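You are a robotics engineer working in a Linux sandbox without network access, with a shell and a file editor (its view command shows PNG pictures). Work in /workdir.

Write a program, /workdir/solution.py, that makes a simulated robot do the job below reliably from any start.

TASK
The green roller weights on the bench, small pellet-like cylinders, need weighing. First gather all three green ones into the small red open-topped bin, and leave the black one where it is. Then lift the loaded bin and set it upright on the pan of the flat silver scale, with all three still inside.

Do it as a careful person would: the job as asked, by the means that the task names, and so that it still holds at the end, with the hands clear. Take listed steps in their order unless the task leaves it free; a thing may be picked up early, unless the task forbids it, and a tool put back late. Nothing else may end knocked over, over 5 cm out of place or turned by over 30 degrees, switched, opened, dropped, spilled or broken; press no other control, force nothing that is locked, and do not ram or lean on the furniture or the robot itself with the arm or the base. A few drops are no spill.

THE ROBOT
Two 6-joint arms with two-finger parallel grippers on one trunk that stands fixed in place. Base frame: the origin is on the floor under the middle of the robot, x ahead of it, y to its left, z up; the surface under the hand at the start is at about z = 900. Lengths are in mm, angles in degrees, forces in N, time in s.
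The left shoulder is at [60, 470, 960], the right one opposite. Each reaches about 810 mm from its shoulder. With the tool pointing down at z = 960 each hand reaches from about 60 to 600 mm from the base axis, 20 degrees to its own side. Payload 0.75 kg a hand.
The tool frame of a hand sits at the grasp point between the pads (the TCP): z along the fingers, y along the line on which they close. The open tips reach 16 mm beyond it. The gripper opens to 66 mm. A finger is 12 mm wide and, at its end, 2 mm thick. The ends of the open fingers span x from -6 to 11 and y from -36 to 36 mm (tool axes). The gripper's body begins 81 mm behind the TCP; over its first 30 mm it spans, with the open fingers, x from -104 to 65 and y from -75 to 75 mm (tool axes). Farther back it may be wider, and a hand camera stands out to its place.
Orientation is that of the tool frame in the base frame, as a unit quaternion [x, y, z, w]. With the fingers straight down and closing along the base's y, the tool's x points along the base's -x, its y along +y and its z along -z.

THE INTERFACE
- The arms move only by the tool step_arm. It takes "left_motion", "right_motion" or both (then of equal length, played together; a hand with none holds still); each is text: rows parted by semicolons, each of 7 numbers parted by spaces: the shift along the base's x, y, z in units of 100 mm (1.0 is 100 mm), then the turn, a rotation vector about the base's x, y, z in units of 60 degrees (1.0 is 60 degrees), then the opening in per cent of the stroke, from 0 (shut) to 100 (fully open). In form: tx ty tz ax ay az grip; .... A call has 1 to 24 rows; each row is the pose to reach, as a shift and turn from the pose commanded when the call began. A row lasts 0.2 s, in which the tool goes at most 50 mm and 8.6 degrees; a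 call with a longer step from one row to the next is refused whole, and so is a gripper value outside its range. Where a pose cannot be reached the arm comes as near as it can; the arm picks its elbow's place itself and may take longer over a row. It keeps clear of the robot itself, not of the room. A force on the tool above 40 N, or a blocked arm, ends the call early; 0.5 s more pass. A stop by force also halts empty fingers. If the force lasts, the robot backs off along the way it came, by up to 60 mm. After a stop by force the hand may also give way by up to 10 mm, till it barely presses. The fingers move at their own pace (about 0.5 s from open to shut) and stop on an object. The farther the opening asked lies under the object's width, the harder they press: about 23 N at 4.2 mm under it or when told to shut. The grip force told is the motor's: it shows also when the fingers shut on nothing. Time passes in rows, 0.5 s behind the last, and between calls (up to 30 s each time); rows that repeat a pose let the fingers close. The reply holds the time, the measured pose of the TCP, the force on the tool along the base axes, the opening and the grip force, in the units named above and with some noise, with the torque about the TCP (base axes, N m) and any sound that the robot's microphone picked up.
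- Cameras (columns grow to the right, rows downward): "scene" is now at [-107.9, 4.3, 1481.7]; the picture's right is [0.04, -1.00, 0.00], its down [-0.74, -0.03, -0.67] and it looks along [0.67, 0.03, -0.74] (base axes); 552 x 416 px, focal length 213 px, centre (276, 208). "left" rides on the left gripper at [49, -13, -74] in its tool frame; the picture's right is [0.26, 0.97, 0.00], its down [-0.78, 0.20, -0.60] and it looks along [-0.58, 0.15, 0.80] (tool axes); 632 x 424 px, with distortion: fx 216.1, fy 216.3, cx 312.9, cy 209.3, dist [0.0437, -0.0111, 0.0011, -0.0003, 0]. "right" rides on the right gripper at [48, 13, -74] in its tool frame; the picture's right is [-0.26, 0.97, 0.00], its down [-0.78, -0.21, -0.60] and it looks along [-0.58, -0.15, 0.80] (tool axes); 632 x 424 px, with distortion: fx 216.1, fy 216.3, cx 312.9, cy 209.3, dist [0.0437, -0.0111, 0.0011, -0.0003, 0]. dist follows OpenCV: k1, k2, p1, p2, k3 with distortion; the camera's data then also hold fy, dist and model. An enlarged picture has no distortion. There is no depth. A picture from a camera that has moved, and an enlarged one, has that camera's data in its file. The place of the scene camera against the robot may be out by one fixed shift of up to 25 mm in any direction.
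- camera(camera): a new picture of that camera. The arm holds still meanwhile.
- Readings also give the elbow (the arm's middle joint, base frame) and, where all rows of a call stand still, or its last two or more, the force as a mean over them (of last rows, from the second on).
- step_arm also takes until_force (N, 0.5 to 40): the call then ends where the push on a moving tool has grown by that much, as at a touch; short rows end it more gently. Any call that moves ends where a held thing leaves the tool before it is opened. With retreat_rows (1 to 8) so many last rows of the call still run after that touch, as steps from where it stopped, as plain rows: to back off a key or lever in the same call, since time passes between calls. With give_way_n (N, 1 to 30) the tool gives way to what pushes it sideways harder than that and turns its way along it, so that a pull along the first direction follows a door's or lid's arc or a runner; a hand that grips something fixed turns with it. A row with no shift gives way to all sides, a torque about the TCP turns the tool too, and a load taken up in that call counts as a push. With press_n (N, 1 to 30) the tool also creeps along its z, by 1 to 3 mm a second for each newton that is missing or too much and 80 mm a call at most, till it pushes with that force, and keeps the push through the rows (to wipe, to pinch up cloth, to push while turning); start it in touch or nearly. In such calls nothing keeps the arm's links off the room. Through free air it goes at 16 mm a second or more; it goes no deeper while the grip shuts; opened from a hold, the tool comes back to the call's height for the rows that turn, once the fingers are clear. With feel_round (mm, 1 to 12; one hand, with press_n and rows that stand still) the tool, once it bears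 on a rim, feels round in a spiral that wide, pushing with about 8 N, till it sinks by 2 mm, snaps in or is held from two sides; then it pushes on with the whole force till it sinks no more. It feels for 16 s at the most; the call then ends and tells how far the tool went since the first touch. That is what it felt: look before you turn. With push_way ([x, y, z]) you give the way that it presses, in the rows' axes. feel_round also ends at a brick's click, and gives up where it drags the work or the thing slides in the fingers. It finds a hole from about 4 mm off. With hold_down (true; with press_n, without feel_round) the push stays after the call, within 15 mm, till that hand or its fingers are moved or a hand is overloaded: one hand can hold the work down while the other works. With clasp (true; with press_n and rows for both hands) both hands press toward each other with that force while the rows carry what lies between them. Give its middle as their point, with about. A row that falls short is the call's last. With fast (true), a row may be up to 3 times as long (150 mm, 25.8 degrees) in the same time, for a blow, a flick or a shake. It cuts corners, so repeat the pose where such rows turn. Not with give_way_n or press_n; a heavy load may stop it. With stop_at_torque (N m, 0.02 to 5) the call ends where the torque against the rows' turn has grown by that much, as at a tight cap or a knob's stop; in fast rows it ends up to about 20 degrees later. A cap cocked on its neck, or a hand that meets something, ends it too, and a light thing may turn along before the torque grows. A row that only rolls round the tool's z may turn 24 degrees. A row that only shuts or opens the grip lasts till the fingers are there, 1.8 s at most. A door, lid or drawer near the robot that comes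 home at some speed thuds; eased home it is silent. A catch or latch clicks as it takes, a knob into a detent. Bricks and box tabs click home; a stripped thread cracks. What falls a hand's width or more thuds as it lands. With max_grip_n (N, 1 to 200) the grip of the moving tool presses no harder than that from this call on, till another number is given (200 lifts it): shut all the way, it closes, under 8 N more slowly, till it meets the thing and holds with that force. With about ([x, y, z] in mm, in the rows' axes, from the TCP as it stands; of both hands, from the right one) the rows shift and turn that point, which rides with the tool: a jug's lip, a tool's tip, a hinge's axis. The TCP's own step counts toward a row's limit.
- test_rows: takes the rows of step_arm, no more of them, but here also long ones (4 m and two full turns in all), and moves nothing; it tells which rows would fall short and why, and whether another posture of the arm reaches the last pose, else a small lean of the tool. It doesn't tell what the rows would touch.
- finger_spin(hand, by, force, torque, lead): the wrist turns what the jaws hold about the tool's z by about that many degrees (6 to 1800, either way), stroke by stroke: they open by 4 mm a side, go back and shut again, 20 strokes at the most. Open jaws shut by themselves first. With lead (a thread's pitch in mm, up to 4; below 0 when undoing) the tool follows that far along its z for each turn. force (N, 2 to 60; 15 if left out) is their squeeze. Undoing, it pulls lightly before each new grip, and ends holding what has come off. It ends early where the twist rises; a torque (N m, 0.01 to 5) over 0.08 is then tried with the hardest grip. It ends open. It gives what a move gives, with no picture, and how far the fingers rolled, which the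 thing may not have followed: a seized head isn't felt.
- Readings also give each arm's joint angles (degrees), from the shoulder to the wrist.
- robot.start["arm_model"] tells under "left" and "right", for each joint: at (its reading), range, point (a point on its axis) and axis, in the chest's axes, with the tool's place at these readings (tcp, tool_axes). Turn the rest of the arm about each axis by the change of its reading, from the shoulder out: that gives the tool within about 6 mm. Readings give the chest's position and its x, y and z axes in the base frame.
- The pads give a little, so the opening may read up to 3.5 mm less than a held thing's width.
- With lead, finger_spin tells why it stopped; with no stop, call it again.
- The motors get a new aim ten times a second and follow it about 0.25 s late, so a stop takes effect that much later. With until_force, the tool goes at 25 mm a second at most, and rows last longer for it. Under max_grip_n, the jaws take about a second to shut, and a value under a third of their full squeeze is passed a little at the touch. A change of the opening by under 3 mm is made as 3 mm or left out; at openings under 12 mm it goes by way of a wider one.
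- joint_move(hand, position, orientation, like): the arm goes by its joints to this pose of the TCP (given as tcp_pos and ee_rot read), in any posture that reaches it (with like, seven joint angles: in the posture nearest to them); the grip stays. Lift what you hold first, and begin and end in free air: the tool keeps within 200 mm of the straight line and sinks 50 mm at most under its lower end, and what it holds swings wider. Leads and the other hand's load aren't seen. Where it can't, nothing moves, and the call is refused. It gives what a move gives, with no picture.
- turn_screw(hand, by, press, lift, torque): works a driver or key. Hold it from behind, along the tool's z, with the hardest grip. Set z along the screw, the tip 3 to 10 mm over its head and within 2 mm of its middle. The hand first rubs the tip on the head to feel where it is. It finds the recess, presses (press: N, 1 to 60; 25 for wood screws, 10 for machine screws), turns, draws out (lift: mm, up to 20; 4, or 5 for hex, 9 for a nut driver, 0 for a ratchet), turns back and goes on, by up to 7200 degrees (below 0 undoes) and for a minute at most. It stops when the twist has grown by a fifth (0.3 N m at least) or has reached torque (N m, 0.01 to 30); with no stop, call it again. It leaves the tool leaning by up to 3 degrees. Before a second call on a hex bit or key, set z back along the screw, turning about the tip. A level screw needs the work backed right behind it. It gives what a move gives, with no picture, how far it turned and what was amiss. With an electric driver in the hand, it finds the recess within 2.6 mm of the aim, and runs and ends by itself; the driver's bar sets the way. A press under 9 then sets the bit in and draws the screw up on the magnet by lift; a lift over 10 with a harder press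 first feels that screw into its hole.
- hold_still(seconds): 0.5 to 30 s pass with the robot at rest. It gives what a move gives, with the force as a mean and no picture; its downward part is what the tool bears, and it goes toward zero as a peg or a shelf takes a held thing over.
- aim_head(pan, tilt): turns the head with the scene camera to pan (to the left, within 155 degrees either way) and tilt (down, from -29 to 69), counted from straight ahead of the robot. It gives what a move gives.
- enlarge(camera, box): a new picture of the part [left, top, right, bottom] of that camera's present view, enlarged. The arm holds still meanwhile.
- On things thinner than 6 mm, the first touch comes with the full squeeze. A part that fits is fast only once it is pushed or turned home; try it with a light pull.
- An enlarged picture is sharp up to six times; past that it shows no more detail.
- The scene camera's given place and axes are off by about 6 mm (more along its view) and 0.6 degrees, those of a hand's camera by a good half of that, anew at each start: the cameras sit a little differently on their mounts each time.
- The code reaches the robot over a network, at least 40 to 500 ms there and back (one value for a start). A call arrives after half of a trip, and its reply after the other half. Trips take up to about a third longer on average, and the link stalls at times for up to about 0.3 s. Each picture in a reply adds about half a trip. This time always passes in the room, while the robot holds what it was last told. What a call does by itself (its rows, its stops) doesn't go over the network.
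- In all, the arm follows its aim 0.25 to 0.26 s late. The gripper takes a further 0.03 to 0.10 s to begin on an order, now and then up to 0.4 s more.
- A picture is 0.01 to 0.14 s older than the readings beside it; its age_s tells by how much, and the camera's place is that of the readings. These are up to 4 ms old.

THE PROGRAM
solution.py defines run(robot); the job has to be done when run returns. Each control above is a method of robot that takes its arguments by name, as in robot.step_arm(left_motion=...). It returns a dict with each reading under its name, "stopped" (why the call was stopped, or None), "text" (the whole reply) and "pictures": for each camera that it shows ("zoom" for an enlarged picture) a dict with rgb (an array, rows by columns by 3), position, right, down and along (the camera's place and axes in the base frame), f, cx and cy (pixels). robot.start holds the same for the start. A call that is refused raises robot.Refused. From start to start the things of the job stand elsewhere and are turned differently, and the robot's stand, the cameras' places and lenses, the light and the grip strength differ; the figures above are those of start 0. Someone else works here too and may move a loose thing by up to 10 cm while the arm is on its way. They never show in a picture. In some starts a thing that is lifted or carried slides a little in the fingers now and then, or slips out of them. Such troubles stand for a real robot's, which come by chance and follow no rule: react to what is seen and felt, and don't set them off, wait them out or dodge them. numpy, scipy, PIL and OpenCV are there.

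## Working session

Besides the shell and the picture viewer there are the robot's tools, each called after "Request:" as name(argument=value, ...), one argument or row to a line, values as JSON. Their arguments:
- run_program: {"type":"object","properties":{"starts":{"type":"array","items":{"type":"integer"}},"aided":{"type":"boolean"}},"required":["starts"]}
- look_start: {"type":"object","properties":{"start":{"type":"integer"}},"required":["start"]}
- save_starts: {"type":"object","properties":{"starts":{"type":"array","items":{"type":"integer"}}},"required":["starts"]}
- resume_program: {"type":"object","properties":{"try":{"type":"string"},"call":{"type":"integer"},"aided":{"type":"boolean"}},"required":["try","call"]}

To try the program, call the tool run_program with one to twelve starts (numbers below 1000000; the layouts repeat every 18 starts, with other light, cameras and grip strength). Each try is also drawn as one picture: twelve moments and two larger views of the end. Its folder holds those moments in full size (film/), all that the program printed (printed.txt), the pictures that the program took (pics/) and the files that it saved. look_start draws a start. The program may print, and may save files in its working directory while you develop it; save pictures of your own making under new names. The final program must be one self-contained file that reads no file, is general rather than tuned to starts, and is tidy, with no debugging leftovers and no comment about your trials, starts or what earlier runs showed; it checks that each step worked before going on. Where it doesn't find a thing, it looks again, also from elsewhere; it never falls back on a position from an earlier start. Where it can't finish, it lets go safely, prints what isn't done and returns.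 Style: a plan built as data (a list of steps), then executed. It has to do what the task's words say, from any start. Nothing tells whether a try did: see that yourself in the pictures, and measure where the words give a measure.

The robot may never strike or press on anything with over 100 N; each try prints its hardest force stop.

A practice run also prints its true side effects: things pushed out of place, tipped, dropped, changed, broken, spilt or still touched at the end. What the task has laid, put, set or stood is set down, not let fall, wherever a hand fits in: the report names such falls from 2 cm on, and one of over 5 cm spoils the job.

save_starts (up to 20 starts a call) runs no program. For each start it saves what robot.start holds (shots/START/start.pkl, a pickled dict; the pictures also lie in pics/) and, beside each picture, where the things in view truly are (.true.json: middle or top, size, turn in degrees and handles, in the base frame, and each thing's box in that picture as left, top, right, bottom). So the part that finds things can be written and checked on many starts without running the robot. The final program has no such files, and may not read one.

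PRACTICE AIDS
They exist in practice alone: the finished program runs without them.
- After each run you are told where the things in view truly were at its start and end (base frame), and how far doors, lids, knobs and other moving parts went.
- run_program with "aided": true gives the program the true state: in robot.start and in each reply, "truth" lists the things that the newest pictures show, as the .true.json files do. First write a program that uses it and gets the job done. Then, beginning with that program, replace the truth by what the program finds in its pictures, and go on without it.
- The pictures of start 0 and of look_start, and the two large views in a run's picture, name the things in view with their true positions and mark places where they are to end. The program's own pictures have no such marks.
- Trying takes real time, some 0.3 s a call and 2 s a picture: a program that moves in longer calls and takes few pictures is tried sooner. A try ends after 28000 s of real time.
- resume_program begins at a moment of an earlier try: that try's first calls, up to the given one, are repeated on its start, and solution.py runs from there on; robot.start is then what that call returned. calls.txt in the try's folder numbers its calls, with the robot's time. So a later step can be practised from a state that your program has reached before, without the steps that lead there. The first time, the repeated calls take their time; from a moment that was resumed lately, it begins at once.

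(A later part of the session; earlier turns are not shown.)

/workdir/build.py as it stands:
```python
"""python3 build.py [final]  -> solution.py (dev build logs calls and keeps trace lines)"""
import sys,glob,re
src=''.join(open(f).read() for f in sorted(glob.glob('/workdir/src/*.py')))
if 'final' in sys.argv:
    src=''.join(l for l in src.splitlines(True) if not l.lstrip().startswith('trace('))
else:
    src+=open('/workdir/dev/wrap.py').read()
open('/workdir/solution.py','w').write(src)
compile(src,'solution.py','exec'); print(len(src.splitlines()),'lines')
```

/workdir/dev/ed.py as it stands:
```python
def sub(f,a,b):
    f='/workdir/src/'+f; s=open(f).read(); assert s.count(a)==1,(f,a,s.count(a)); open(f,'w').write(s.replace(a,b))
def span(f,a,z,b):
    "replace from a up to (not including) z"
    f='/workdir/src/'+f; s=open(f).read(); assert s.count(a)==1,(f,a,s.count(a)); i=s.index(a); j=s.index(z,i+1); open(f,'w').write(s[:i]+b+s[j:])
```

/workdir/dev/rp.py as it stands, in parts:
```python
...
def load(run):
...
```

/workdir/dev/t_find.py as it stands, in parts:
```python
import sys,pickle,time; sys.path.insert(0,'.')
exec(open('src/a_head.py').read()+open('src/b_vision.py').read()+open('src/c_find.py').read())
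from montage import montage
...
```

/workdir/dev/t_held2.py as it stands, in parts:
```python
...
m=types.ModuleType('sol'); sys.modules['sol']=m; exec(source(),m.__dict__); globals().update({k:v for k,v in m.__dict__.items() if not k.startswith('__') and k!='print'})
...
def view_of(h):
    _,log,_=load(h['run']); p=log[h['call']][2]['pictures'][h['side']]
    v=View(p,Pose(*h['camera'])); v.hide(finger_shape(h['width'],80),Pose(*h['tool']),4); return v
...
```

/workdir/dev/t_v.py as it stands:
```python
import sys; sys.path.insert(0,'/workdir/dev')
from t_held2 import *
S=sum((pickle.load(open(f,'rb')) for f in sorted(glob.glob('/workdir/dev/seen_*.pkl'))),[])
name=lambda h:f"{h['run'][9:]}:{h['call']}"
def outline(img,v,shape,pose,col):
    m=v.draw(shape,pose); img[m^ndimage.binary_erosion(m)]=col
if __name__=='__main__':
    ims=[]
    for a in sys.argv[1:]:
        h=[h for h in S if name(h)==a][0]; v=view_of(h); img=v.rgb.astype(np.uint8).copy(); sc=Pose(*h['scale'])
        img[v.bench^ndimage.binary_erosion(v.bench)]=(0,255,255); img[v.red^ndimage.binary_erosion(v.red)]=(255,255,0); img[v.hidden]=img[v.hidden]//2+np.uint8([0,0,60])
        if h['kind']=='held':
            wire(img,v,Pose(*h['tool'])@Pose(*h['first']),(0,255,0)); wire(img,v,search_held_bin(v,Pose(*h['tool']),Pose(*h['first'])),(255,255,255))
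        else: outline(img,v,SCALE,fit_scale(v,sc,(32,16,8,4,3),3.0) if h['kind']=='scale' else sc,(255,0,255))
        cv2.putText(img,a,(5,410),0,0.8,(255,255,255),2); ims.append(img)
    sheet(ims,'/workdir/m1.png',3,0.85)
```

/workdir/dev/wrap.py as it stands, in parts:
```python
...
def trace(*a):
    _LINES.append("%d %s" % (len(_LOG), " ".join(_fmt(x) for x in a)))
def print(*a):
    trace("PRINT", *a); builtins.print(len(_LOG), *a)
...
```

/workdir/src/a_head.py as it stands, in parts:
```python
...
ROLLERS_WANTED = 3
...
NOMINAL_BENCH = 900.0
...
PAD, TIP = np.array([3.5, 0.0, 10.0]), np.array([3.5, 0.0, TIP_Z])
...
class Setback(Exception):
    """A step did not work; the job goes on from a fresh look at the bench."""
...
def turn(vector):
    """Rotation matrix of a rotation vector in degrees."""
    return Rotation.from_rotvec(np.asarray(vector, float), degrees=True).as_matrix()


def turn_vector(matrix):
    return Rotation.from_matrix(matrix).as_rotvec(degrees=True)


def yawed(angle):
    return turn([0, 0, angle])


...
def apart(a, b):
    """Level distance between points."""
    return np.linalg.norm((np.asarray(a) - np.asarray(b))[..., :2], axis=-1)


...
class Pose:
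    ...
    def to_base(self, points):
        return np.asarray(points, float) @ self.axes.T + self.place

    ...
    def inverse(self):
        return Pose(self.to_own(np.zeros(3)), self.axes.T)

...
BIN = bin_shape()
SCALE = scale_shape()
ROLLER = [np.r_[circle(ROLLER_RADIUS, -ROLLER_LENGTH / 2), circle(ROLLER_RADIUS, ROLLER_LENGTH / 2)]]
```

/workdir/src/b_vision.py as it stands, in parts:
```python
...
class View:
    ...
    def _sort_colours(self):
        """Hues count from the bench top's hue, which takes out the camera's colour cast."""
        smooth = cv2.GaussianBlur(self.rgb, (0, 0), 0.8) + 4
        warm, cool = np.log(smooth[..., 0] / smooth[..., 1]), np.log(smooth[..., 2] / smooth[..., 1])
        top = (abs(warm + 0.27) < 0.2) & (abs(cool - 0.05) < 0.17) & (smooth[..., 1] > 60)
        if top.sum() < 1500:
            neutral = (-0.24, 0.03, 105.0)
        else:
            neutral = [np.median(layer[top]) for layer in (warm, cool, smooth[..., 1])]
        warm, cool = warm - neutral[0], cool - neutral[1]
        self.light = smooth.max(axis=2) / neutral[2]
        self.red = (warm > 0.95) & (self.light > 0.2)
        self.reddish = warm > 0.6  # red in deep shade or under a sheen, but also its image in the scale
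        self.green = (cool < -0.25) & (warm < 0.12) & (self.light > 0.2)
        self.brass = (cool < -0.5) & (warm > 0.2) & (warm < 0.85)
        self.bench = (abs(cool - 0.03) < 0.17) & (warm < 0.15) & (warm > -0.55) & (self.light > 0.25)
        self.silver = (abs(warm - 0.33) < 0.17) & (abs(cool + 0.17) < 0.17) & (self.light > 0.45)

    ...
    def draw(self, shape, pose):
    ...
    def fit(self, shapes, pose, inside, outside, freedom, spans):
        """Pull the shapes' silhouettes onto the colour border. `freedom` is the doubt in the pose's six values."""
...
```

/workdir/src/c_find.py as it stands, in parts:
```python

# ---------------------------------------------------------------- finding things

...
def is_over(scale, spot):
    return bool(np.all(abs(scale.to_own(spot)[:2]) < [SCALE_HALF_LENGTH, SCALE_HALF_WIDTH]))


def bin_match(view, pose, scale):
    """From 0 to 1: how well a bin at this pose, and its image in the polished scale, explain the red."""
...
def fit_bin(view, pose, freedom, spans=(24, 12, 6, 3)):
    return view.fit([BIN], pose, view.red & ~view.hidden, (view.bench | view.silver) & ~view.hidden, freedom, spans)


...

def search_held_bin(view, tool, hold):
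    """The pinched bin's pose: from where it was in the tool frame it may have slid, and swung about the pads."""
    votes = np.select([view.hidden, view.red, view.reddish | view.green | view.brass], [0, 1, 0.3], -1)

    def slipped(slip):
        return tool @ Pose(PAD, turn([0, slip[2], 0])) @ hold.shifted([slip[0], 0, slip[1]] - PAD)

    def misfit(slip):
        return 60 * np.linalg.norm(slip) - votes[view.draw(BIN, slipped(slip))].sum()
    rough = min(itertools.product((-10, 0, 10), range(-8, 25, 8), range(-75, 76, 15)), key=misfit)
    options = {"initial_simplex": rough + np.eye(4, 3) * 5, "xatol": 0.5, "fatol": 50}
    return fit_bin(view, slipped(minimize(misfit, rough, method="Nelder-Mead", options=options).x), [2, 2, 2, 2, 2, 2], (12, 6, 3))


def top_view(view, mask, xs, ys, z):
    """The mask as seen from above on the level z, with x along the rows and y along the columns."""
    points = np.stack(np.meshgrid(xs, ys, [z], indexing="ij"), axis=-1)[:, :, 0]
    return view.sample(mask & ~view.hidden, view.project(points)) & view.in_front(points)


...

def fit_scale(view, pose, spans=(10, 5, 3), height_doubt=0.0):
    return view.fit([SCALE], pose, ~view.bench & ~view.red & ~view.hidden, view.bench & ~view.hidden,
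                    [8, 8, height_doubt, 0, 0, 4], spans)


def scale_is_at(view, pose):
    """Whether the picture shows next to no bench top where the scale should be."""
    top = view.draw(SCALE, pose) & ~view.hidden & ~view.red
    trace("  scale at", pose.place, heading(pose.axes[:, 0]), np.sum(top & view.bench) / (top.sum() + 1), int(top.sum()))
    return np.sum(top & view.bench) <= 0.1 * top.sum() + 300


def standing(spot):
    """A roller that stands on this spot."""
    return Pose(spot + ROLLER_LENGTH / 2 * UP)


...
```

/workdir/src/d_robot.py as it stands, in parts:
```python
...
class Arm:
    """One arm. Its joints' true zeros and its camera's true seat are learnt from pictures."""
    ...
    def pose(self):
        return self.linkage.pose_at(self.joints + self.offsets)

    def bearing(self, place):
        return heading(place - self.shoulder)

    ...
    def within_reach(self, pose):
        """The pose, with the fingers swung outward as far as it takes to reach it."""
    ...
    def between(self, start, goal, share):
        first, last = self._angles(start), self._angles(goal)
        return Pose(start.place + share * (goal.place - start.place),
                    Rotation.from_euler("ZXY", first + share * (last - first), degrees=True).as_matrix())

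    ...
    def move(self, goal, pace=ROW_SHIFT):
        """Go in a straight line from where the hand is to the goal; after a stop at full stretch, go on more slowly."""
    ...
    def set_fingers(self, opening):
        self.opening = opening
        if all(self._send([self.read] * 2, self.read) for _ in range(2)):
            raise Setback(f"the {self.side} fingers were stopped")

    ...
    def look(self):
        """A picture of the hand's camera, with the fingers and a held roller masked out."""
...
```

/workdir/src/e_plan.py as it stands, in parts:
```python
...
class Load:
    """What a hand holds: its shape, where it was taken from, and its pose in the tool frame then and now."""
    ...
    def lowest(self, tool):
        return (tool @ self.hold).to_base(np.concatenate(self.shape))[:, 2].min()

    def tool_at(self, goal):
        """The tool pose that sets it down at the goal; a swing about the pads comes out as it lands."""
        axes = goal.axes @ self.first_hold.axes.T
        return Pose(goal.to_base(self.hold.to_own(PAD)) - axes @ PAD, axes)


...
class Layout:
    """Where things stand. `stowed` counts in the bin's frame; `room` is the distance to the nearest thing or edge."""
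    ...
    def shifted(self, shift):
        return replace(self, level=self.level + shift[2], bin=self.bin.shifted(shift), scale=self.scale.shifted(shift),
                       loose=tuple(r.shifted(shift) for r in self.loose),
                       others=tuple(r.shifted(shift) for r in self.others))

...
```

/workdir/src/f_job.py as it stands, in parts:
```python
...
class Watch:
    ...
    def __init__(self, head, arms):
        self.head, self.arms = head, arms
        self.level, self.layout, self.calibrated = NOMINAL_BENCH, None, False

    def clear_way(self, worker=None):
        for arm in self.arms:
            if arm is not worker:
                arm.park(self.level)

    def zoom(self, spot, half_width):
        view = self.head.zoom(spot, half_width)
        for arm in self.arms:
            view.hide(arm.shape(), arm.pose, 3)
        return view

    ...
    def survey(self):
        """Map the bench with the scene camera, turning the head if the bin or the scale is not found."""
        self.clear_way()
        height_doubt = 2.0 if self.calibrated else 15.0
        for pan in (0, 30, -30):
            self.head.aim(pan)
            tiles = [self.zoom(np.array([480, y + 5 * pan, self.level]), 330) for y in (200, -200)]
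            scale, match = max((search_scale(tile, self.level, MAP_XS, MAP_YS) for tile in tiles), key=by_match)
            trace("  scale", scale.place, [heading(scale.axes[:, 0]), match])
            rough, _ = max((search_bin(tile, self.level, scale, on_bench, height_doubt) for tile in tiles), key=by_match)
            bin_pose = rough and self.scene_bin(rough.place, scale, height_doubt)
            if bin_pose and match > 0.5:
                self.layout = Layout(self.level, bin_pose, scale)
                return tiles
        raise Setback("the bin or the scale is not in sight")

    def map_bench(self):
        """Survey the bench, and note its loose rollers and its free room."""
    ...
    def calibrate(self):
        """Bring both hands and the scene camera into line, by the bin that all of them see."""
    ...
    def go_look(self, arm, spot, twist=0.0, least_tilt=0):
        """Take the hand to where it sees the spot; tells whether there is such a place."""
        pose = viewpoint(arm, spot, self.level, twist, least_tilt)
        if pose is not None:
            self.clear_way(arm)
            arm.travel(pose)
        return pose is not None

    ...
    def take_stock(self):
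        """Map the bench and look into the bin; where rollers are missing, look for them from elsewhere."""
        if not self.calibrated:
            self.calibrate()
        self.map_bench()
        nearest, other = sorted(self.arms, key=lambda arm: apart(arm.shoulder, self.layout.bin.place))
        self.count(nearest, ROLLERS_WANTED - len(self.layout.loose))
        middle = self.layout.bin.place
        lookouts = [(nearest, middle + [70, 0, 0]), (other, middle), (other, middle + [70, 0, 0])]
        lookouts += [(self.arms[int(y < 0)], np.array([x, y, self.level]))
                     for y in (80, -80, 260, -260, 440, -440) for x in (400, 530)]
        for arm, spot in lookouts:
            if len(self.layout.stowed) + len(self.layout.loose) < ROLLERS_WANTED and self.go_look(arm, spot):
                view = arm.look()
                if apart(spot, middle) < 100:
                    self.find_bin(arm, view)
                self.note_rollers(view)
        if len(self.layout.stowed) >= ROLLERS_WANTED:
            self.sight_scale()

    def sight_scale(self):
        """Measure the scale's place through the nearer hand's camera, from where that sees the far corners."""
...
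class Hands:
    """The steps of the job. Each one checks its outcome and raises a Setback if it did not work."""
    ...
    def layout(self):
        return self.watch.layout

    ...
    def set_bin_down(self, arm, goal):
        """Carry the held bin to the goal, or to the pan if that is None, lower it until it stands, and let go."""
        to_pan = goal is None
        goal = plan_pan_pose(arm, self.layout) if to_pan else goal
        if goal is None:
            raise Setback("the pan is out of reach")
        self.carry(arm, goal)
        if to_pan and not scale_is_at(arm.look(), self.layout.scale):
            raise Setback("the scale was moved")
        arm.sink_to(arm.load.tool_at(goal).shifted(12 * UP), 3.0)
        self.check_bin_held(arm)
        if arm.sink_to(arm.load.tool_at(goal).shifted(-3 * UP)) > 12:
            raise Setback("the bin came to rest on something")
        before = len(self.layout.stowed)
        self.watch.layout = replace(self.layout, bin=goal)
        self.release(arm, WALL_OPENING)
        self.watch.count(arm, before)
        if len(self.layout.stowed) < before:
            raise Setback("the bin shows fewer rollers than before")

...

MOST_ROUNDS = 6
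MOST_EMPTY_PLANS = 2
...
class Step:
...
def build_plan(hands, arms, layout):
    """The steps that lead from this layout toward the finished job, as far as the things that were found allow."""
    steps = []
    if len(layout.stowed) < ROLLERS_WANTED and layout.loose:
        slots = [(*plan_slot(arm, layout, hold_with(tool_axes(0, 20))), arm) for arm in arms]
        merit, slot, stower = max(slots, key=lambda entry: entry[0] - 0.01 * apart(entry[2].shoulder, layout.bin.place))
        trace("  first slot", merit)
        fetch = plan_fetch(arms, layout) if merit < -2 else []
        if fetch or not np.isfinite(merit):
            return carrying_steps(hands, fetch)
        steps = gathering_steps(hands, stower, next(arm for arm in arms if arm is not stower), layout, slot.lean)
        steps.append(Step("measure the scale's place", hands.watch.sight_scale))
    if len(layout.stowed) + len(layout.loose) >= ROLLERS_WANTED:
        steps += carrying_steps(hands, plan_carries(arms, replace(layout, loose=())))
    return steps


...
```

```bash
cd /workdir && python3 - <<'E'
import sys; sys.path.insert(0,'/workdir/dev')
from ed import *
span('c_find.py','def search_held_bin(','def top_view(','''def search_held_bin(view, tool, hold):
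    """The pinched bin's pose. From where it was gripped it may slide down; less readily it shifts or swings about the pads."""
    votes = np.select([view.hidden, view.red, view.reddish | view.green | view.brass], [0, HELD[0], HELD[1]], -1)
    down = -tool.axes[2] * [1, 0, 1]

    def slipped(slip):
        shift = slip[0] * down + slip[1] * np.cross(down, [0, 1, 0])
        return tool @ Pose(PAD, turn([0, slip[2], 0])) @ hold.shifted(shift - PAD)

    def misfit(slip):
        unlikely = np.abs(slip) @ HELD[2:5] + HELD[5] * max(-slip[0] - 2, 0)
        return unlikely - votes[view.draw(BIN, slipped(slip))].sum()
    rough = min(itertools.product(range(0, 37, 4), (-10, 0, 10), range(-75, 76, 15)), key=misfit)
    options = {"initial_simplex": rough + np.eye(4, 3) * 4, "xatol": 0.5, "fatol": 20}
    found = slipped(minimize(misfit, rough, method="Nelder-Mead", options=options).x)
    return fit_bin(view, found, [HELD[6]] * 6, (12, 6, 3)) if HELD[6] else found


''')
E
cat > dev/t_held4.py <<'E'
import sys,time; sys.path.insert(0,'/workdir/dev')
from t_v import *
np.set_printoptions(precision=0,suppress=True,linewidth=170)
A=[h for h in H if h['call']!=156 or '36' in h['run']]+[h for h in S if h['kind']=='held']
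V=[view_of(h) for h in A]
groups={}
for i,h in enumerate(A): groups.setdefault((h['run'],tuple(np.round(h['first'][0],2))),[]).append(i)
def est(i,up=0):
    h=A[i]; tool=Pose(*h['tool']); first=Pose(*h['first']); f2=first.shifted(up*tool.axes[2]*[1,0,1])
    p=search_held_bin(V[i],tool,f2); L=Load(BIN,None,first,tool.inverse()@p); k=tool@first
    return tool.place-L.tool_at(k).place, bin_match(V[i],p,Pose(*h['scale'])), L.lowest(tool)-Load(BIN,None,first,first).lowest(tool)
for par in eval(sys.argv[1]):
    m.HELD=par; R=[est(i) for i in range(len(A))]; R2=[est(i,15) for i in range(len(A))]
    D=np.array([r[0] for r in R]); D2=np.array([r[0] for r in R2])
    dev=np.concatenate([np.linalg.norm(D[g]-np.median(D[g],axis=0),axis=1) for k,g in groups.items() if '41' not in k[0]])
    e=np.linalg.norm(D2-D,axis=1); low=np.array([r[2] for r in R])-D[:,2]
    print(par,'spread mean %.1f >4: %d max %.1f'%(dev.mean(),(dev>4).sum(),dev.max()),'| slid recover mean %.1f >4: %d max %.1f'%(e.mean(),(e>4).sum(),e.max()),'| min match %.2f'%min(r[1] for r in R),'low',low.min().round(1))
    if len(sys.argv)>2:
        for k,g in groups.items(): print(k[0],*[D[i].round().astype(int) for i in g],'|',e[g])
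E
python3 dev/t_held4.py "[(1,.3,60,60,60,0,2),(1,.3,40,150,150,600,0),(.4,.1,30,100,100,400,0),(.4,.1,30,100,100,400,1),(.4,.1,30,200,200,400,0),(.25,.1,20,100,100,400,0),(.4,0.2,15,100,200,400,0),(.4,0.2,15,100,200,400,.7)]"
```

```text
(1, 0.3, 60, 60, 60, 0, 2) spread mean 1.0 >4: 6 max 10.6 | slid recover mean 1.0 >4: 6 max 15.2 | min match 0.86 low -8.7
(1, 0.3, 40, 150, 150, 600, 0) spread mean 0.5 >4: 0 max 3.4 | slid recover mean 0.9 >4: 4 max 15.8 | min match 0.85 low -3.6
(0.4, 0.1, 30, 100, 100, 400, 0) spread mean 0.5 >4: 0 max 3.5 | slid recover mean 0.7 >4: 4 max 14.9 | min match 0.84 low -2.0
(0.4, 0.1, 30, 100, 100, 400, 1) spread mean 0.7 >4: 2 max 6.6 | slid recover mean 0.6 >4: 3 max 14.7 | min match 0.85 low -2.4
(0.4, 0.1, 30, 200, 200, 400, 0) spread mean 0.4 >4: 0 max 4.0 | slid recover mean 0.7 >4: 2 max 15.0 | min match 0.84 low -1.0
(0.25, 0.1, 20, 100, 100, 400, 0) spread mean 0.5 >4: 0 max 3.6 | slid recover mean 0.6 >4: 2 max 4.6 | min match 0.84 low -1.7
(0.4, 0.2, 15, 100, 200, 400, 0) spread mean 0.5 >4: 0 max 4.0 | slid recover mean 0.7 >4: 3 max 15.0 | min match 0.84 low -0.3
(0.4, 0.2, 15, 100, 200, 400, 0.7) spread mean 0.6 >4: 0 max 3.8 | slid recover mean 0.6 >4: 3 max 14.6 | min match 0.85 low -2.3
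```

```bash
cd /workdir && python3 dev/t_held4.py "[(.25,.1,20,100,120,400,0)]" v
```

```text
(0.25, 0.1, 20, 100, 120, 400, 0) spread mean 0.5 >4: 1 max 4.0 | slid recover mean 0.5 >4: 0 max 3.8 | min match 0.84 low -0.8
008_start36 [ 0  0 -1] [ 0  0 -1] [ 0  0 -1] | [0. 0. 0.]
008_start38 [ 0  0 -1] [ 0  0 -4] [ 0  0 -5] | [0. 0. 0.]
008_start40 [0 0 1] [ 0  0 -3] [ 0  0 -3] | [0. 0. 0.]
008_start41 [  0   0 -19] [  0   0 -20] [  1  -1 -21] [  0  -1 -17] [  0  -1 -16] [  0  -1 -15] [ -1   0 -10] [ -1   0 -10] [-1  0 -9] | [0. 0. 0. 0. 0. 0. 0. 1. 1.]
008_start41 [0 1 1] [0 0 0] [0 1 2] | [0. 2. 0.]
008_start44 [0 0 1] | [1.]
008_start44 [ 0  0 -1] [ 0  0 -1] [ 0  0 -1] | [0. 0. 0.]
008_start46 [0 0 0] [-1  0  0] [-1  0  0] | [0. 0. 0.]
008_start47 [ 1 -1 -2] [ 0  0 -2] [ 1  0 -1] | [0. 0. 1.]
008_start48 [ 0  0 -2] [ 0  0 -1] [ 0  0 -1] | [1. 0. 0.]
008_start50 [  0  -1 -25] | [0.]
008_start50 [  0   0 -14] [  0   0 -14] [  0   0 -15] | [0. 0. 0.]
008_start51 [0 1 2] [-2  0  2] [-2  0  2] | [1. 1. 1.]
008_start52 [ 0 -1 -5] [ 1  0 -5] [ 0  0 -5] | [0. 0. 0.]
008_start53 [0 0 0] | [0.]
008_start53 [0 0 0] [0 0 0] [0 0 0] | [0. 1. 0.]
009_start41 [-1  0 -1] [-1  0 -8] [-1  0 -8] [-1  0 -8] | [0. 0. 0. 0.]
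009_start50 [0 0 0] [0 0 0] [0 0 0] [0 0 0] [0 0 0] | [0. 0. 0. 0. 0.]
009_start55 [ 0 -1  1] [ 0 -1  1] [ 0 -1  0] [ 0 -1  0] [ 0 -1  0] [ 0 -1  0] [ 0 -1  0] [ 0 -1  1] [0 0 1] | [0. 0. 0. 1. 1. 0. 0. 0. 0.]
009_start55 [ 0 -1  2] [ 1 -1  2] [ 1 -1  2] [1 0 2] [1 0 1] | [1. 0. 3. 1. 1.]
009_start57 [0 0 0] [0 0 1] [0 0 0] [ 0  0 -1] [ 0  0 -1] | [1. 3. 0. 0. 0.]
009_start60 [ 1  0 -2] [ 1  0 -2] [ 1  0 -2] [ 0  0 -2] [ 0  0 -5] | [0. 0. 0. 0. 0.]
009_start61 [0 0 0] [ 0  0 -1] [ 0  0 -1] [0 0 0] [ 0  0 -1] | [4. 0. 0. 0. 0.]
009_start61 [0 2 1] [0 3 1] [0 3 1] [0 3 2] [0 3 2] [0 3 1] [0 2 0] [0 3 1] [0 2 0] | [1. 1. 1. 1. 1. 0. 2. 0. 2.]
009_start61 [ 0 -2  2] [ 1 -2  2] [ 2 -2  2] [1 0 2] [1 0 2] [1 0 1] | [1. 1. 1. 1. 1. 1.]
009_start63 [0 1 1] [0 1 0] [1 1 0] [0 1 0] | [0. 1. 1. 1.]
009_start63 [ 0  0 -1] [ 0  0 -2] [ 0  0 -1] [ 0  0 -2] [-1  0 -1] | [0. 0. 0. 0. 0.]
009_start67 [1 0 0] [1 0 0] [1 0 0] [0 0 0] [0 0 0] [0 0 0] | [0. 0. 1. 0. 0. 1.]
```

```bash
cd /workdir && python3 - <<'E'
import sys; sys.path.insert(0,'/workdir/dev')
from ed import *
sub('c_find.py','[0, HELD[0], HELD[1]], -1)','[0, 0.25, 0.1], -1)')
sub('c_find.py','np.abs(slip) @ HELD[2:5] + HELD[5] * max','np.abs(slip) @ [20, 100, 120] + 400 * max')
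sub('c_find.py','''    found = slipped(minimize(misfit, rough, method="Nelder-Mead", options=options).x)
    return fit_bin(view, found, [HELD[6]] * 6, (12, 6, 3)) if HELD[6] else found
''','''    return slipped(minimize(misfit, rough, method="Nelder-Mead", options=options).x)
''')
sub('b_vision.py','''        self.silver =''','''        self.glare = (self.light > 1.6) & (warm > 0.03)
        self.silver =''')
span('c_find.py','def fit_scale(','def standing(','''def fit_scale(view, pose, spans=(10, 5, 3), height_doubt=0.0):
    bench = view.bench & ~view.glare
    return view.fit([SCALE], pose, ~bench & ~view.red & ~view.hidden, bench & ~view.hidden, [8, 8, height_doubt, 0, 0, 4], spans)


''')
sub('f_job.py','''        self.level, self.layout, self.calibrated = NOMINAL_BENCH, None, False
''','''        self.level, self.layout, self.calibrated = NOMINAL_BENCH, None, False
        self.scale_shift = np.zeros(3)  # from where the scene camera shows the scale to where a hand finds it
''')
sub('f_job.py','''                self.layout = Layout(self.level, bin_pose, scale)
''','''                self.layout = Layout(self.level, bin_pose, scale.shifted(self.scale_shift))
''')
sub('f_job.py','''        if not self.calibrated:
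            self.calibrate()
        self.map_bench()
''','''        if not self.calibrated:
            self.calibrate()
        self.map_bench()
        if not self.scale_shift.any() and not is_over(self.layout.scale, self.layout.bin.place):
            self.gauge_scale()
''')
span('f_job.py','''        if len(self.layout.stowed) >= ROLLERS_WANTED:
            self.sight_scale()''','# ------','''
    def check_scale(self):
        """The scene camera must show the scale where it is known to be."""
        known = self.layout.scale.shifted(-self.scale_shift)
        view = self.zoom(known.place, 260)
        scale = fit_scale(view, known)
        top = view.draw(SCALE, scale) & ~view.hidden & ~view.red
        trace("  scale again", scale.place - known.place, np.sum(top & view.bench) / (top.sum() + 1), int(top.sum()))
        if apart(scale.place, known.place) > 8 or np.sum(top & view.bench & ~view.glare) > 0.1 * top.sum() + 100:
            raise Setback("the scale was moved")

    def gauge_scale(self):
        """Measure the empty scale's place through the nearer hand's camera, from where that sees the far corners."""
        known = self.layout.scale
        arm = min(self.arms, key=lambda arm: apart(arm.shoulder, known.place))
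        if self.go_look(arm, known.to_base([60, 0, 0])):
            scale = fit_scale(arm.look(), known, (32, 16, 8, 4, 3), 3.0)
            trace("  hand scale", scale.place, scale.place - known.place, turn_vector(scale.axes @ known.axes.T))
            self.clear_way()
            self.check_scale()
            self.scale_shift = (scale.place - known.place) * [1, 1, 0]
            self.layout = replace(self.layout, scale=known.shifted(self.scale_shift))


''')
sub('f_job.py','''        if to_pan and not scale_is_at(arm.look(), self.layout.scale):
            raise Setback("the scale was moved")
''','''        if to_pan:
            self.watch.check_scale()
''')
sub('f_job.py','''        steps.append(Step("measure the scale's place", hands.watch.sight_scale))
''','')
E
python3 build.py; cat > dev/t_sc.py <<'E'
import sys; sys.path.insert(0,'/workdir/dev')
from t_v import *
np.set_printoptions(precision=1,suppress=True)
for h in S:
    if h['kind']=='scale':
        v=view_of(h); k=Pose(*h['scale']); r=[fit_scale(v,k.shifted(np.array(d)),(32,16,8,4,3),3.0).place-k.place for d in ([0,0,0],[15,12,0],[-15,-12,0])]
        print(name(h),'bin on' if is_over(k,h['bin'][0]) else 'empty ',*r,'glare %.3f'%v.glare.mean())
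E
python3 dev/t_sc.py
```

```text
1708 lines
41:110 empty  [-1.8 -2.9 -1.2] [-1.7 -2.8 -1.3] [-1.8 -2.9 -1.2] glare 0.075
41:139 bin on [-0.7 -1.1 -1.4] [-0.7 -1.1 -1.4] [-0.6 -1.1 -1.4] glare 0.096
50:127 empty  [ 4.3 -2.6  0.2] [ 4.3 -2.6  0.2] [ 4.3 -2.7  0.2] glare 0.065
50:161 bin on [ 4.9 -2.2 -0.2] [ 4.9 -2.2 -0.2] [ 4.8 -2.2 -0.2] glare 0.078
55:169 empty  [ 0.  -2.9  0.8] [ 0.  -2.9  0.8] [-0.  -2.9  0.8] glare 0.062
55:211 empty  [-0.9 -2.9  0.3] [-0.9 -2.9  0.3] [-1.  -2.9  0.3] glare 0.074
55:245 bin on [ 0.8 -2.8  0.2] [ 0.8 -2.8  0.2] [ 0.8 -2.8  0.2] glare 0.065
57:145 empty  [ 4.  -1.1  1.2] [ 4.1 -1.1  1.2] [ 4.  -1.1  1.2] glare 0.101
57:179 bin on [15.1 -1.   0.9] [15.2 -1.   0.9] [15.1 -1.   0.9] glare 0.120
60:108 empty  [-1.2  1.3  0.8] [-1.2  1.3  0.8] [-1.2  1.3  0.8] glare 0.134
60:140 bin on [-3.3  0.3  4.4] [-3.3  0.3  4.5] [-3.3  0.3  4.4] glare 0.109
61:105 empty  [-0.6  2.1 -2.4] [-0.5  2.1 -2.4] [-0.6  2.1 -2.4] glare 0.160
61:114 empty  [-0.3  2.  -2.5] [-0.2  2.  -2.5] [-0.3  2.  -2.5] glare 0.162
61:184 empty  [-0.4  1.9 -2.7] [-0.4  1.9 -2.7] [-0.4  1.9 -2.7] glare 0.184
61:220 bin on [11.  -0.2  7.1] [14.3  4.   3.1] [10.9 -0.1  7.2] glare 0.146
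63:109 empty  [ 9.  -5.5 -2.7] [ 9.  -5.5 -2.7] [ 9.  -5.5 -2.7] glare 0.135
63:165 bin on [ 9.  -5.2 -2.7] [ 9.  -5.2 -2.7] [ 9.  -5.2 -2.6] glare 0.128
67:119 empty  [-1.2  2.9 -0.2] [-1.2  2.9 -0.2] [-1.2  2.9 -0.2] glare 0.068
67:153 bin on [-0.3  2.8  0.1] [-0.3  2.8  0.1] [-0.3  2.8  0.1] glare 0.071
```

```bash
cd /workdir && cat > dev/fault_drop.py <<'E'


# ---- practice-only fault injection: lose the first roller on its way, and the bin on its way
_F = {"roller": 1, "bin": 1}
_travel, _check = Arm.travel, Hands.check_bin_held
def _lose(arm):
    arm.set_fingers(45); arm.set_fingers(0); trace("FAULT lost; width", arm.width, arm.pose.place)
def _travel2(self, goal):
    if self.load is not None and self.load.shape is ROLLER and _F["roller"]:
        _F["roller"] -= 1
        mid = self.between(self.pose, goal, 0.25)
        self.move(self.within_reach(Pose(mid.place, turn(-25 * yawed(self.bearing(mid.place))[:, 1]) @ mid.axes))); _lose(self)
    _travel(self, goal)
def _check2(self, arm):
    if arm.load is not None and _F["bin"] and apart((arm.pose @ arm.load.hold).place, arm.load.origin.place) > 30:
        _F["bin"] -= 1; _lose(arm)
    _check(self, arm)
Arm.travel, Hands.check_bin_held = _travel2, _check2
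E
python3 - <<'E'
s=open('/workdir/build.py').read()
s=s.replace("""    src+=open('/workdir/dev/wrap.py').read()
""","""    src+=open('/workdir/dev/wrap.py').read()+''.join(open(f'/workdir/dev/fault_{a}.py').read() for a in sys.argv[1:])
""")
open('/workdir/build.py','w').write(s)
E
sed -i 's/^MOST_ROUNDS = 6/MOST_ROUNDS = 8/' src/f_job.py; python3 build.py drop
```

```text
1726 lines
```

Request:
run_program(
  starts=[54,56,58,62,66,68],
)

```text
start 54: the program ran to its end; ended at 423 s after 235 calls; force stops 0; side effects: none; picture: runs/010_start54/film.png
truly, at the start (base frame, mm): sixteen gram roller weight middle [452.0, -115.0, 909.0], turned 143.0 degrees; parts bin middle [468.0, 72.0, 926.0], turned -91.0 degrees; sixteen gram roller weight middle [365.0, -4.0, 909.0], turned -86.0 degrees; sixteen gram roller weight middle [501.0, -87.0, 909.0], turned 48.0 degrees; parts scale pan top [428.0, 260.0, 918.0], turned -90.0 degrees; worn roller weight middle [340.0, 110.0, 909.0], turned 90.0 degrees; parts scale tare button middle [324.0, 205.0, 919.0], slid to -0.0 (shut 0.0, open 2.0); parts scale middle [410.0, 260.0, 909.0], turned -90.0 degrees; test plug lead middle [606.0, 117.0, 910.0]; test plug middle [630.0, 210.0, 942.0], turned 90.0 degrees; cloth middle [384.0, -454.0, 905.0], its own corners [[426.0, -503.0, 901.0], [428.0, -496.0, 902.0], [431.0, -493.0, 903.0], [425.0, -496.0, 906.0]], 29% lying open
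truly, at the end (base frame, mm): sixteen gram roller weight middle [410.0, 234.0, 932.0], turned -25.0 degrees; parts bin middle [423.0, 261.0, 944.0], turned -91.0 degrees; sixteen gram roller weight middle [431.0, 250.0, 930.0], turned 150.0 degrees; sixteen gram roller weight middle [385.0, 226.0, 930.0], turned 118.0 degrees; parts scale pan top [428.0, 260.0, 918.0], turned -90.0 degrees; cloth middle [384.0, -454.0, 905.0], its own corners [[426.0, -503.0, 901.0], [428.0, -496.0, 902.0], [431.0, -493.0, 903.0], [425.0, -496.0, 906.0]], 29% lying open; parts scale middle [410.0, 260.0, 909.0], turned -90.0 degrees; flat lead battery middle [420.0, 600.0, 959.0], turned -90.0 degrees; worn roller weight middle [340.0, 110.0, 909.0], turned 90.0 degrees; soldering iron lead middle [511.0, -577.0, 906.0]; charging plug lead middle [604.0, 438.0, 910.0]; test plug middle [630.0, 210.0, 942.0], turned 90.0 degrees; charging plug middle [630.0, 530.0, 942.0], turned 90.0 degrees
truly, parts that move: parts scale tare button slides from 0 (shut) to 2 (open) mm: -0 at the start, -0 to -0 on the way, -0 at the end; load key slides from 0 (shut) to 4 (open) mm: -0 at the start, -0 to -0 on the way, -0 at the end; injector fuel head turns from 0 (shut) to 85 (open) degrees: 85 at the start, 85 to 85 on the way, 85 at the end; injector test key slides from 0 (shut) to 4 (open) mm: -0 at the start, -0 to -0 on the way, -0 at the end; charger mode dial turns from 0 (shut) to 120 (open) degrees: 0 at the start, 0 to 0 on the way, 0 at the end
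53 set it into the bin: the fingers do not hold the roller
235 Done: the bin stands on the pan with the three green rollers.

start 56: the program ran to its end; ended at 371 s after 205 calls; force stops 0; side effects: none; picture: runs/010_start56/film.png
truly, at the start (base frame, mm): sixteen gram roller weight middle [453.0, -49.0, 909.0], turned 90.0 degrees; parts bin middle [458.0, 53.0, 926.0], turned -23.0 degrees; sixteen gram roller weight middle [364.0, -64.0, 909.0], turned 91.0 degrees; sixteen gram roller weight middle [329.0, 70.0, 909.0], turned 4.0 degrees; parts scale pan top [428.0, 310.0, 918.0], turned -90.0 degrees; worn roller weight middle [340.0, 160.0, 909.0], turned 90.0 degrees; parts scale tare button middle [324.0, 255.0, 919.0], slid to -0.0 (shut 0.0, open 2.0); parts scale middle [410.0, 310.0, 909.0], turned -90.0 degrees; test plug lead middle [606.0, 167.0, 910.0]; cloth middle [384.0, -404.0, 905.0], its own corners [[425.0, -453.0, 901.0], [428.0, -447.0, 902.0], [431.0, -443.0, 903.0], [424.0, -447.0, 906.0]], 29% lying open; test plug middle [630.0, 260.0, 942.0], turned 90.0 degrees
truly, at the end (base frame, mm): sixteen gram roller weight middle [450.0, 285.0, 930.0], turned 113.0 degrees; parts bin middle [432.0, 309.0, 944.0], turned -1.0 degrees; sixteen gram roller weight middle [449.0, 313.0, 930.0], turned 173.0 degrees; sixteen gram roller weight middle [421.0, 291.0, 930.0], turned 38.0 degrees; parts scale pan top [428.0, 310.0, 918.0], turned -90.0 degrees; parts scale tare button middle [324.0, 255.0, 919.0], slid to -0.0 (shut 0.0, open 2.0); cloth middle [384.0, -404.0, 905.0], its own corners [[425.0, -453.0, 901.0], [428.0, -447.0, 902.0], [431.0, -443.0, 903.0], [424.0, -447.0, 906.0]], 29% lying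 open; parts scale middle [410.0, 310.0, 909.0], turned -90.0 degrees; worn roller weight middle [340.0, 160.0, 909.0], turned 90.0 degrees; flat lead battery middle [420.0, 650.0, 959.0], turned -90.0 degrees; soldering iron lead middle [511.0, -528.0, 906.0]; charging plug lead middle [604.0, 488.0, 910.0]; test plug middle [630.0, 260.0, 942.0], turned 90.0 degrees; soldering iron middle [597.0, -644.0, 940.0], turned -90.0 degrees
truly, parts that move: parts scale tare button slides from 0 (shut) to 2 (open) mm: -0 at the start, -0 to -0 on the way, -0 at the end; load key slides from 0 (shut) to 4 (open) mm: -0 at the start, -0 to -0 on the way, -0 at the end; injector fuel head turns from 0 (shut) to 85 (open) degrees: 85 at the start, 85 to 85 on the way, 85 at the end; injector test key slides from 0 (shut) to 4 (open) mm: -0 at the start, -0 to -0 on the way, -0 at the end; charger mode dial turns from 0 (shut) to 120 (open) degrees: 0 at the start, 0 to 0 on the way, 0 at the end
52 set it into the bin: the fingers do not hold the roller
162 set it on the pan: the bin has slipped out of the fingers
205 Done: the bin stands on the pan with the three green rollers.

start 58: the program ran to its end; ended at 341 s after 198 calls; force stops 0; side effects: none; picture: runs/010_start58/film.png
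truly, at the start (base frame, mm): sixteen gram roller weight middle [413.0, -124.0, 909.0], turned 179.0 degrees; parts bin middle [441.0, 107.0, 926.0], turned 100.0 degrees; sixteen gram roller weight middle [331.0, 62.0, 909.0], turned -43.0 degrees; sixteen gram roller weight middle [325.0, 1.0, 909.0], turned 26.0 degrees; parts scale pan top [428.0, 310.0, 918.0], turned -90.0 degrees; parts scale tare button middle [324.0, 255.0, 919.0], slid to -0.0 (shut 0.0, open 2.0); worn roller weight middle [340.0, 160.0, 909.0], turned 90.0 degrees; parts scale middle [410.0, 310.0, 909.0], turned -90.0 degrees; test plug lead middle [606.0, 167.0, 910.0]; test plug middle [630.0, 260.0, 942.0], turned 90.0 degrees; cloth middle [384.0, -404.0, 905.0], its own corners [[425.0, -453.0, 901.0], [428.0, -447.0, 902.0], [431.0, -443.0, 903.0], [424.0, -447.0, 906.0]], 29% lying open
truly, at the end (base frame, mm): sixteen gram roller weight middle [400.0, 276.0, 930.0], turned -112.0 degrees; parts bin middle [429.0, 311.0, 944.0], turned 90.0 degrees; sixteen gram roller weight middle [439.0, 300.0, 930.0], turned 117.0 degrees; sixteen gram roller weight middle [439.0, 276.0, 930.0], turned 10.0 degrees; parts scale pan top [428.0, 310.0, 918.0], turned -90.0 degrees; cloth middle [384.0, -404.0, 905.0], its own corners [[425.0, -453.0, 901.0], [428.0, -447.0, 902.0], [431.0, -443.0, 903.0], [424.0, -447.0, 906.0]], 29% lying open; parts scale middle [410.0, 310.0, 909.0], turned -90.0 degrees; worn roller weight middle [340.0, 160.0, 909.0], turned 90.0 degrees; flat lead battery middle [420.0, 650.0, 959.0], turned -90.0 degrees; soldering iron lead middle [511.0, -528.0, 906.0]; charging plug lead middle [604.0, 488.0, 910.0]; test plug middle [630.0, 260.0, 942.0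], turned 90.0 degrees; soldering iron middle [597.0, -644.0, 940.0], turned -90.0 degrees; test plug lead middle [606.0, 167.0, 910.0]; charging plug middle [630.0, 580.0, 942.0], turned 90.0 degrees
truly, parts that move: parts scale tare button slides from 0 (shut) to 2 (open) mm: -0 at the start, -0 to -0 on the way, -0 at the end; load key slides from 0 (shut) to 4 (open) mm: -0 at the start, -0 to -0 on the way, -0 at the end; injector fuel head turns from 0 (shut) to 85 (open) degrees: 85 at the start, 85 to 85 on the way, 85 at the end; injector test key slides from 0 (shut) to 4 (open) mm: -0 at the start, -0 to -0 on the way, -0 at the end; charger mode dial turns from 0 (shut) to 120 (open) degrees: 0 at the start, 0 to 0 on the way, 0 at the end
53 set it into the bin: the fingers do not hold the roller
198 Done: the bin stands on the pan with the three green rollers.

start 62: the program ran to its end; ended at 363 s after 213 calls; force stops 0; side effects: none; picture: runs/010_start62/film.png
truly, at the start (base frame, mm): sixteen gram roller weight middle [510.0, -197.0, 909.0], turned -114.0 degrees; parts bin middle [450.0, 42.0, 926.0], turned 118.0 degrees; sixteen gram roller weight middle [308.0, -103.0, 909.0], turned -33.0 degrees; sixteen gram roller weight middle [349.0, -199.0, 909.0], turned 114.0 degrees; parts scale pan top [428.0, 210.0, 918.0], turned -90.0 degrees; parts scale tare button middle [324.0, 155.0, 919.0], slid to -0.0 (shut 0.0, open 2.0); worn roller weight middle [340.0, 60.0, 909.0], turned 90.0 degrees; parts scale middle [410.0, 210.0, 909.0], turned -90.0 degrees; cloth middle [384.0, -504.0, 905.0], its own corners [[425.0, -553.0, 901.0], [428.0, -547.0, 902.0], [431.0, -543.0, 903.0], [424.0, -547.0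, 906.0]], 29% lying open; test plug lead middle [606.0, 67.0, 910.0]; test plug middle [630.0, 160.0, 942.0], turned 90.0 degrees; injector fuel head middle [735.0, -200.0, 1172.0], turned to 85.0 degrees (shut 0.0, open 85.0); injector test key middle [700.0, -300.0, 949.0], slid to -0.0 (shut 0.0, open 4.0)
truly, at the end (base frame, mm): sixteen gram roller weight middle [393.0, 175.0, 930.0], turned -83.0 degrees; parts bin middle [428.0, 212.0, 944.0], turned 92.0 degrees; sixteen gram roller weight middle [423.0, 177.0, 930.0], turned 65.0 degrees; sixteen gram roller weight middle [443.0, 185.0, 930.0], turned 115.0 degrees; parts scale pan top [428.0, 210.0, 918.0], turned -90.0 degrees; cloth middle [384.0, -504.0, 905.0], its own corners [[425.0, -553.0, 901.0], [428.0, -547.0, 902.0], [431.0, -543.0, 903.0], [424.0, -547.0, 906.0]], 29% lying open; flat lead battery middle [420.0, 550.0, 959.0], turned -90.0 degrees; parts scale middle [410.0, 210.0, 909.0], turned -90.0 degrees; parts scale tare button middle [324.0, 155.0, 919.0], slid to -0.0 (shut 0.0, open 2.0); worn roller weight middle [340.0, 60.0, 909.0], turned 90.0 degrees; charging plug lead middle [604.0, 388.0, 910.0]; soldering iron lead middle [511.0, -628.0, 906.0]; charging plug middle [630.0, 480.0, 942.0], turned 90.0 degrees; charger mode dial middle [690.0, 430.0, 969.0], turned to 0.0 degrees (shut 0.0, open 120.0)
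truly, parts that move: parts scale tare button slides from 0 (shut) to 2 (open) mm: -0 at the start, -0 to -0 on the way, -0 at the end; injector fuel head turns from 0 (shut) to 85 (open) degrees: 85 at the start, 85 to 85 on the way, 85 at the end; injector test key slides from 0 (shut) to 4 (open) mm: -0 at the start, -0 to -0 on the way, -0 at the end; charger mode dial turns from 0 (shut) to 120 (open) degrees: 0 at the start, 0 to 0 on the way, 0 at the end; load key slides from 0 (shut) to 4 (open) mm: -0 at the start, -0 to -0 on the way, -0 at the end
53 set it into the bin: the fingers do not hold the roller
213 Done: the bin stands on the pan with the three green rollers.

start 66: the program ran to its end; ended at 374 s after 188 calls; force stops 0; side effects: none; picture: runs/010_start66/film.png
truly, at the start (base frame, mm): sixteen gram roller weight middle [432.0, -122.0, 909.0], turned 65.0 degrees; parts bin middle [463.0, 88.0, 926.0], turned -104.0 degrees; sixteen gram roller weight middle [388.0, -73.0, 909.0], turned -7.0 degrees; sixteen gram roller weight middle [388.0, -27.0, 909.0], turned -170.0 degrees; parts scale pan top [428.0, 260.0, 918.0], turned -90.0 degrees; parts scale tare button middle [324.0, 205.0, 919.0], slid to -0.0 (shut 0.0, open 2.0); worn roller weight middle [340.0, 110.0, 909.0], turned 90.0 degrees; parts scale middle [410.0, 260.0, 909.0], turned -90.0 degrees; test plug lead middle [606.0, 117.0, 910.0]; cloth middle [384.0, -454.0, 905.0], its own corners [[425.0, -503.0, 901.0], [428.0, -497.0, 902.0], [431.0, -493.0, 903.0], [424.0, -497.0, 906.0]], 29% lying open; test plug middle [630.0, 210.0, 942.0], turned 90.0 degrees
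truly, at the end (base frame, mm): sixteen gram roller weight middle [425.0, 233.0, 930.0], turned 46.0 degrees; parts bin middle [428.0, 258.0, 944.0], turned -89.0 degrees; sixteen gram roller weight middle [446.0, 225.0, 930.0], turned -11.0 degrees; sixteen gram roller weight middle [404.0, 223.0, 930.0], turned 97.0 degrees; parts scale pan top [428.0, 260.0, 918.0], turned -90.0 degrees; cloth middle [384.0, -454.0, 905.0], its own corners [[425.0, -503.0, 901.0], [428.0, -497.0, 902.0], [431.0, -493.0, 903.0], [424.0, -497.0, 906.0]], 29% lying open; parts scale middle [410.0, 260.0, 909.0], turned -90.0 degrees; flat lead battery middle [420.0, 600.0, 959.0], turned -90.0 degrees; worn roller weight middle [340.0, 110.0, 909.0], turned 90.0 degrees; soldering iron lead middle [511.0, -578.0, 906.0]; charging plug lead middle [604.0, 438.0, 910.0]; charging plug middle [630.0, 530.0, 942.0], turned 90.0 degrees; test plug middle [630.0, 210.0, 942.0], turned 90.0 degrees
truly, parts that move: parts scale tare button slides from 0 (shut) to 2 (open) mm: -0 at the start, -0 to -0 on the way, -0 at the end; load key slides from 0 (shut) to 4 (open) mm: -0 at the start, -0 to -0 on the way, -0 at the end; injector fuel head turns from 0 (shut) to 85 (open) degrees: 85 at the start, 85 to 85 on the way, 85 at the end; charger mode dial turns from 0 (shut) to 120 (open) degrees: 0 at the start, 0 to 0 on the way, 0 at the end; injector test key slides from 0 (shut) to 4 (open) mm: -0 at the start, -0 to -0 on the way, -0 at the end
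53 set it into the bin: the fingers do not hold the roller
188 Done: the bin stands on the pan with the three green rollers.

start 68: the program ran to its end; ended at 418 s after 223 calls; force stops 0; side effects: none; picture: runs/010_start68/film.png
truly, at the start (base frame, mm): sixteen gram roller weight middle [513.0, -56.0, 909.0], turned -141.0 degrees; parts bin middle [500.0, 136.0, 926.0], turned -142.0 degrees; sixteen gram roller weight middle [388.0, 72.0, 909.0], turned 21.0 degrees; sixteen gram roller weight middle [466.0, -104.0, 909.0], turned -169.0 degrees; parts scale pan top [478.0, 310.0, 918.0], turned -90.0 degrees; parts scale tare button middle [374.0, 255.0, 919.0], slid to -0.0 (shut 0.0, open 2.0); worn roller weight middle [390.0, 160.0, 909.0], turned 90.0 degrees; cloth middle [434.0, -404.0, 905.0], its own corners [[475.0, -453.0, 901.0], [478.0, -447.0, 902.0], [481.0, -443.0, 903.0], [474.0, -447.0, 906.0]], 29% lying open; parts scale middle [460.0, 310.0, 909.0], turned -90.0 degrees; soldering iron lead middle [561.0, -528.0, 906.0]; soldering iron middle [647.0, -644.0, 940.0], turned -90.0 degrees; test plug lead middle [656.0, 167.0, 910.0]; test plug middle [680.0, 260.0, 942.0], turned 90.0 degrees
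truly, at the end (base frame, mm): sixteen gram roller weight middle [479.0, 279.0, 933.0], turned -54.0 degrees; parts bin middle [477.0, 310.0, 944.0], turned -91.0 degrees; sixteen gram roller weight middle [503.0, 278.0, 930.0], turned -92.0 degrees; sixteen gram roller weight middle [515.0, 299.0, 930.0], turned -101.0 degrees; parts scale pan top [478.0, 310.0, 918.0], turned -90.0 degrees; cloth middle [434.0, -404.0, 905.0], its own corners [[475.0, -453.0, 901.0], [478.0, -447.0, 902.0], [481.0, -443.0, 903.0], [474.0, -447.0, 906.0]], 29% lying open; parts scale middle [460.0, 310.0, 909.0], turned -90.0 degrees; worn roller weight middle [390.0, 160.0, 909.0], turned 90.0 degrees; flat lead battery middle [470.0, 650.0, 959.0], turned -90.0 degrees; soldering iron lead middle [561.0, -528.0, 906.0]; charging plug lead middle [654.0, 488.0, 910.0]
truly, parts that move: parts scale tare button slides from 0 (shut) to 2 (open) mm: -0 at the start, -0 to -0 on the way, -0 at the end; load key slides from 0 (shut) to 4 (open) mm: -0 at the start, -0 to -0 on the way, -0 at the end; injector fuel head turns from 0 (shut) to 85 (open) degrees: 85 at the start, 85 to 85 on the way, 85 at the end; charger mode dial turns from 0 (shut) to 120 (open) degrees: 0 at the start, 0 to 0 on the way, 0 at the end; injector test key slides from 0 (shut) to 4 (open) mm: -0 at the start, -0 to -0 on the way, -0 at the end
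49 set it into the bin: the fingers do not hold the roller
184 set it on the pan: the bin has slipped out of the fingers
223 Done: the bin stands on the pan with the three green rollers.
```

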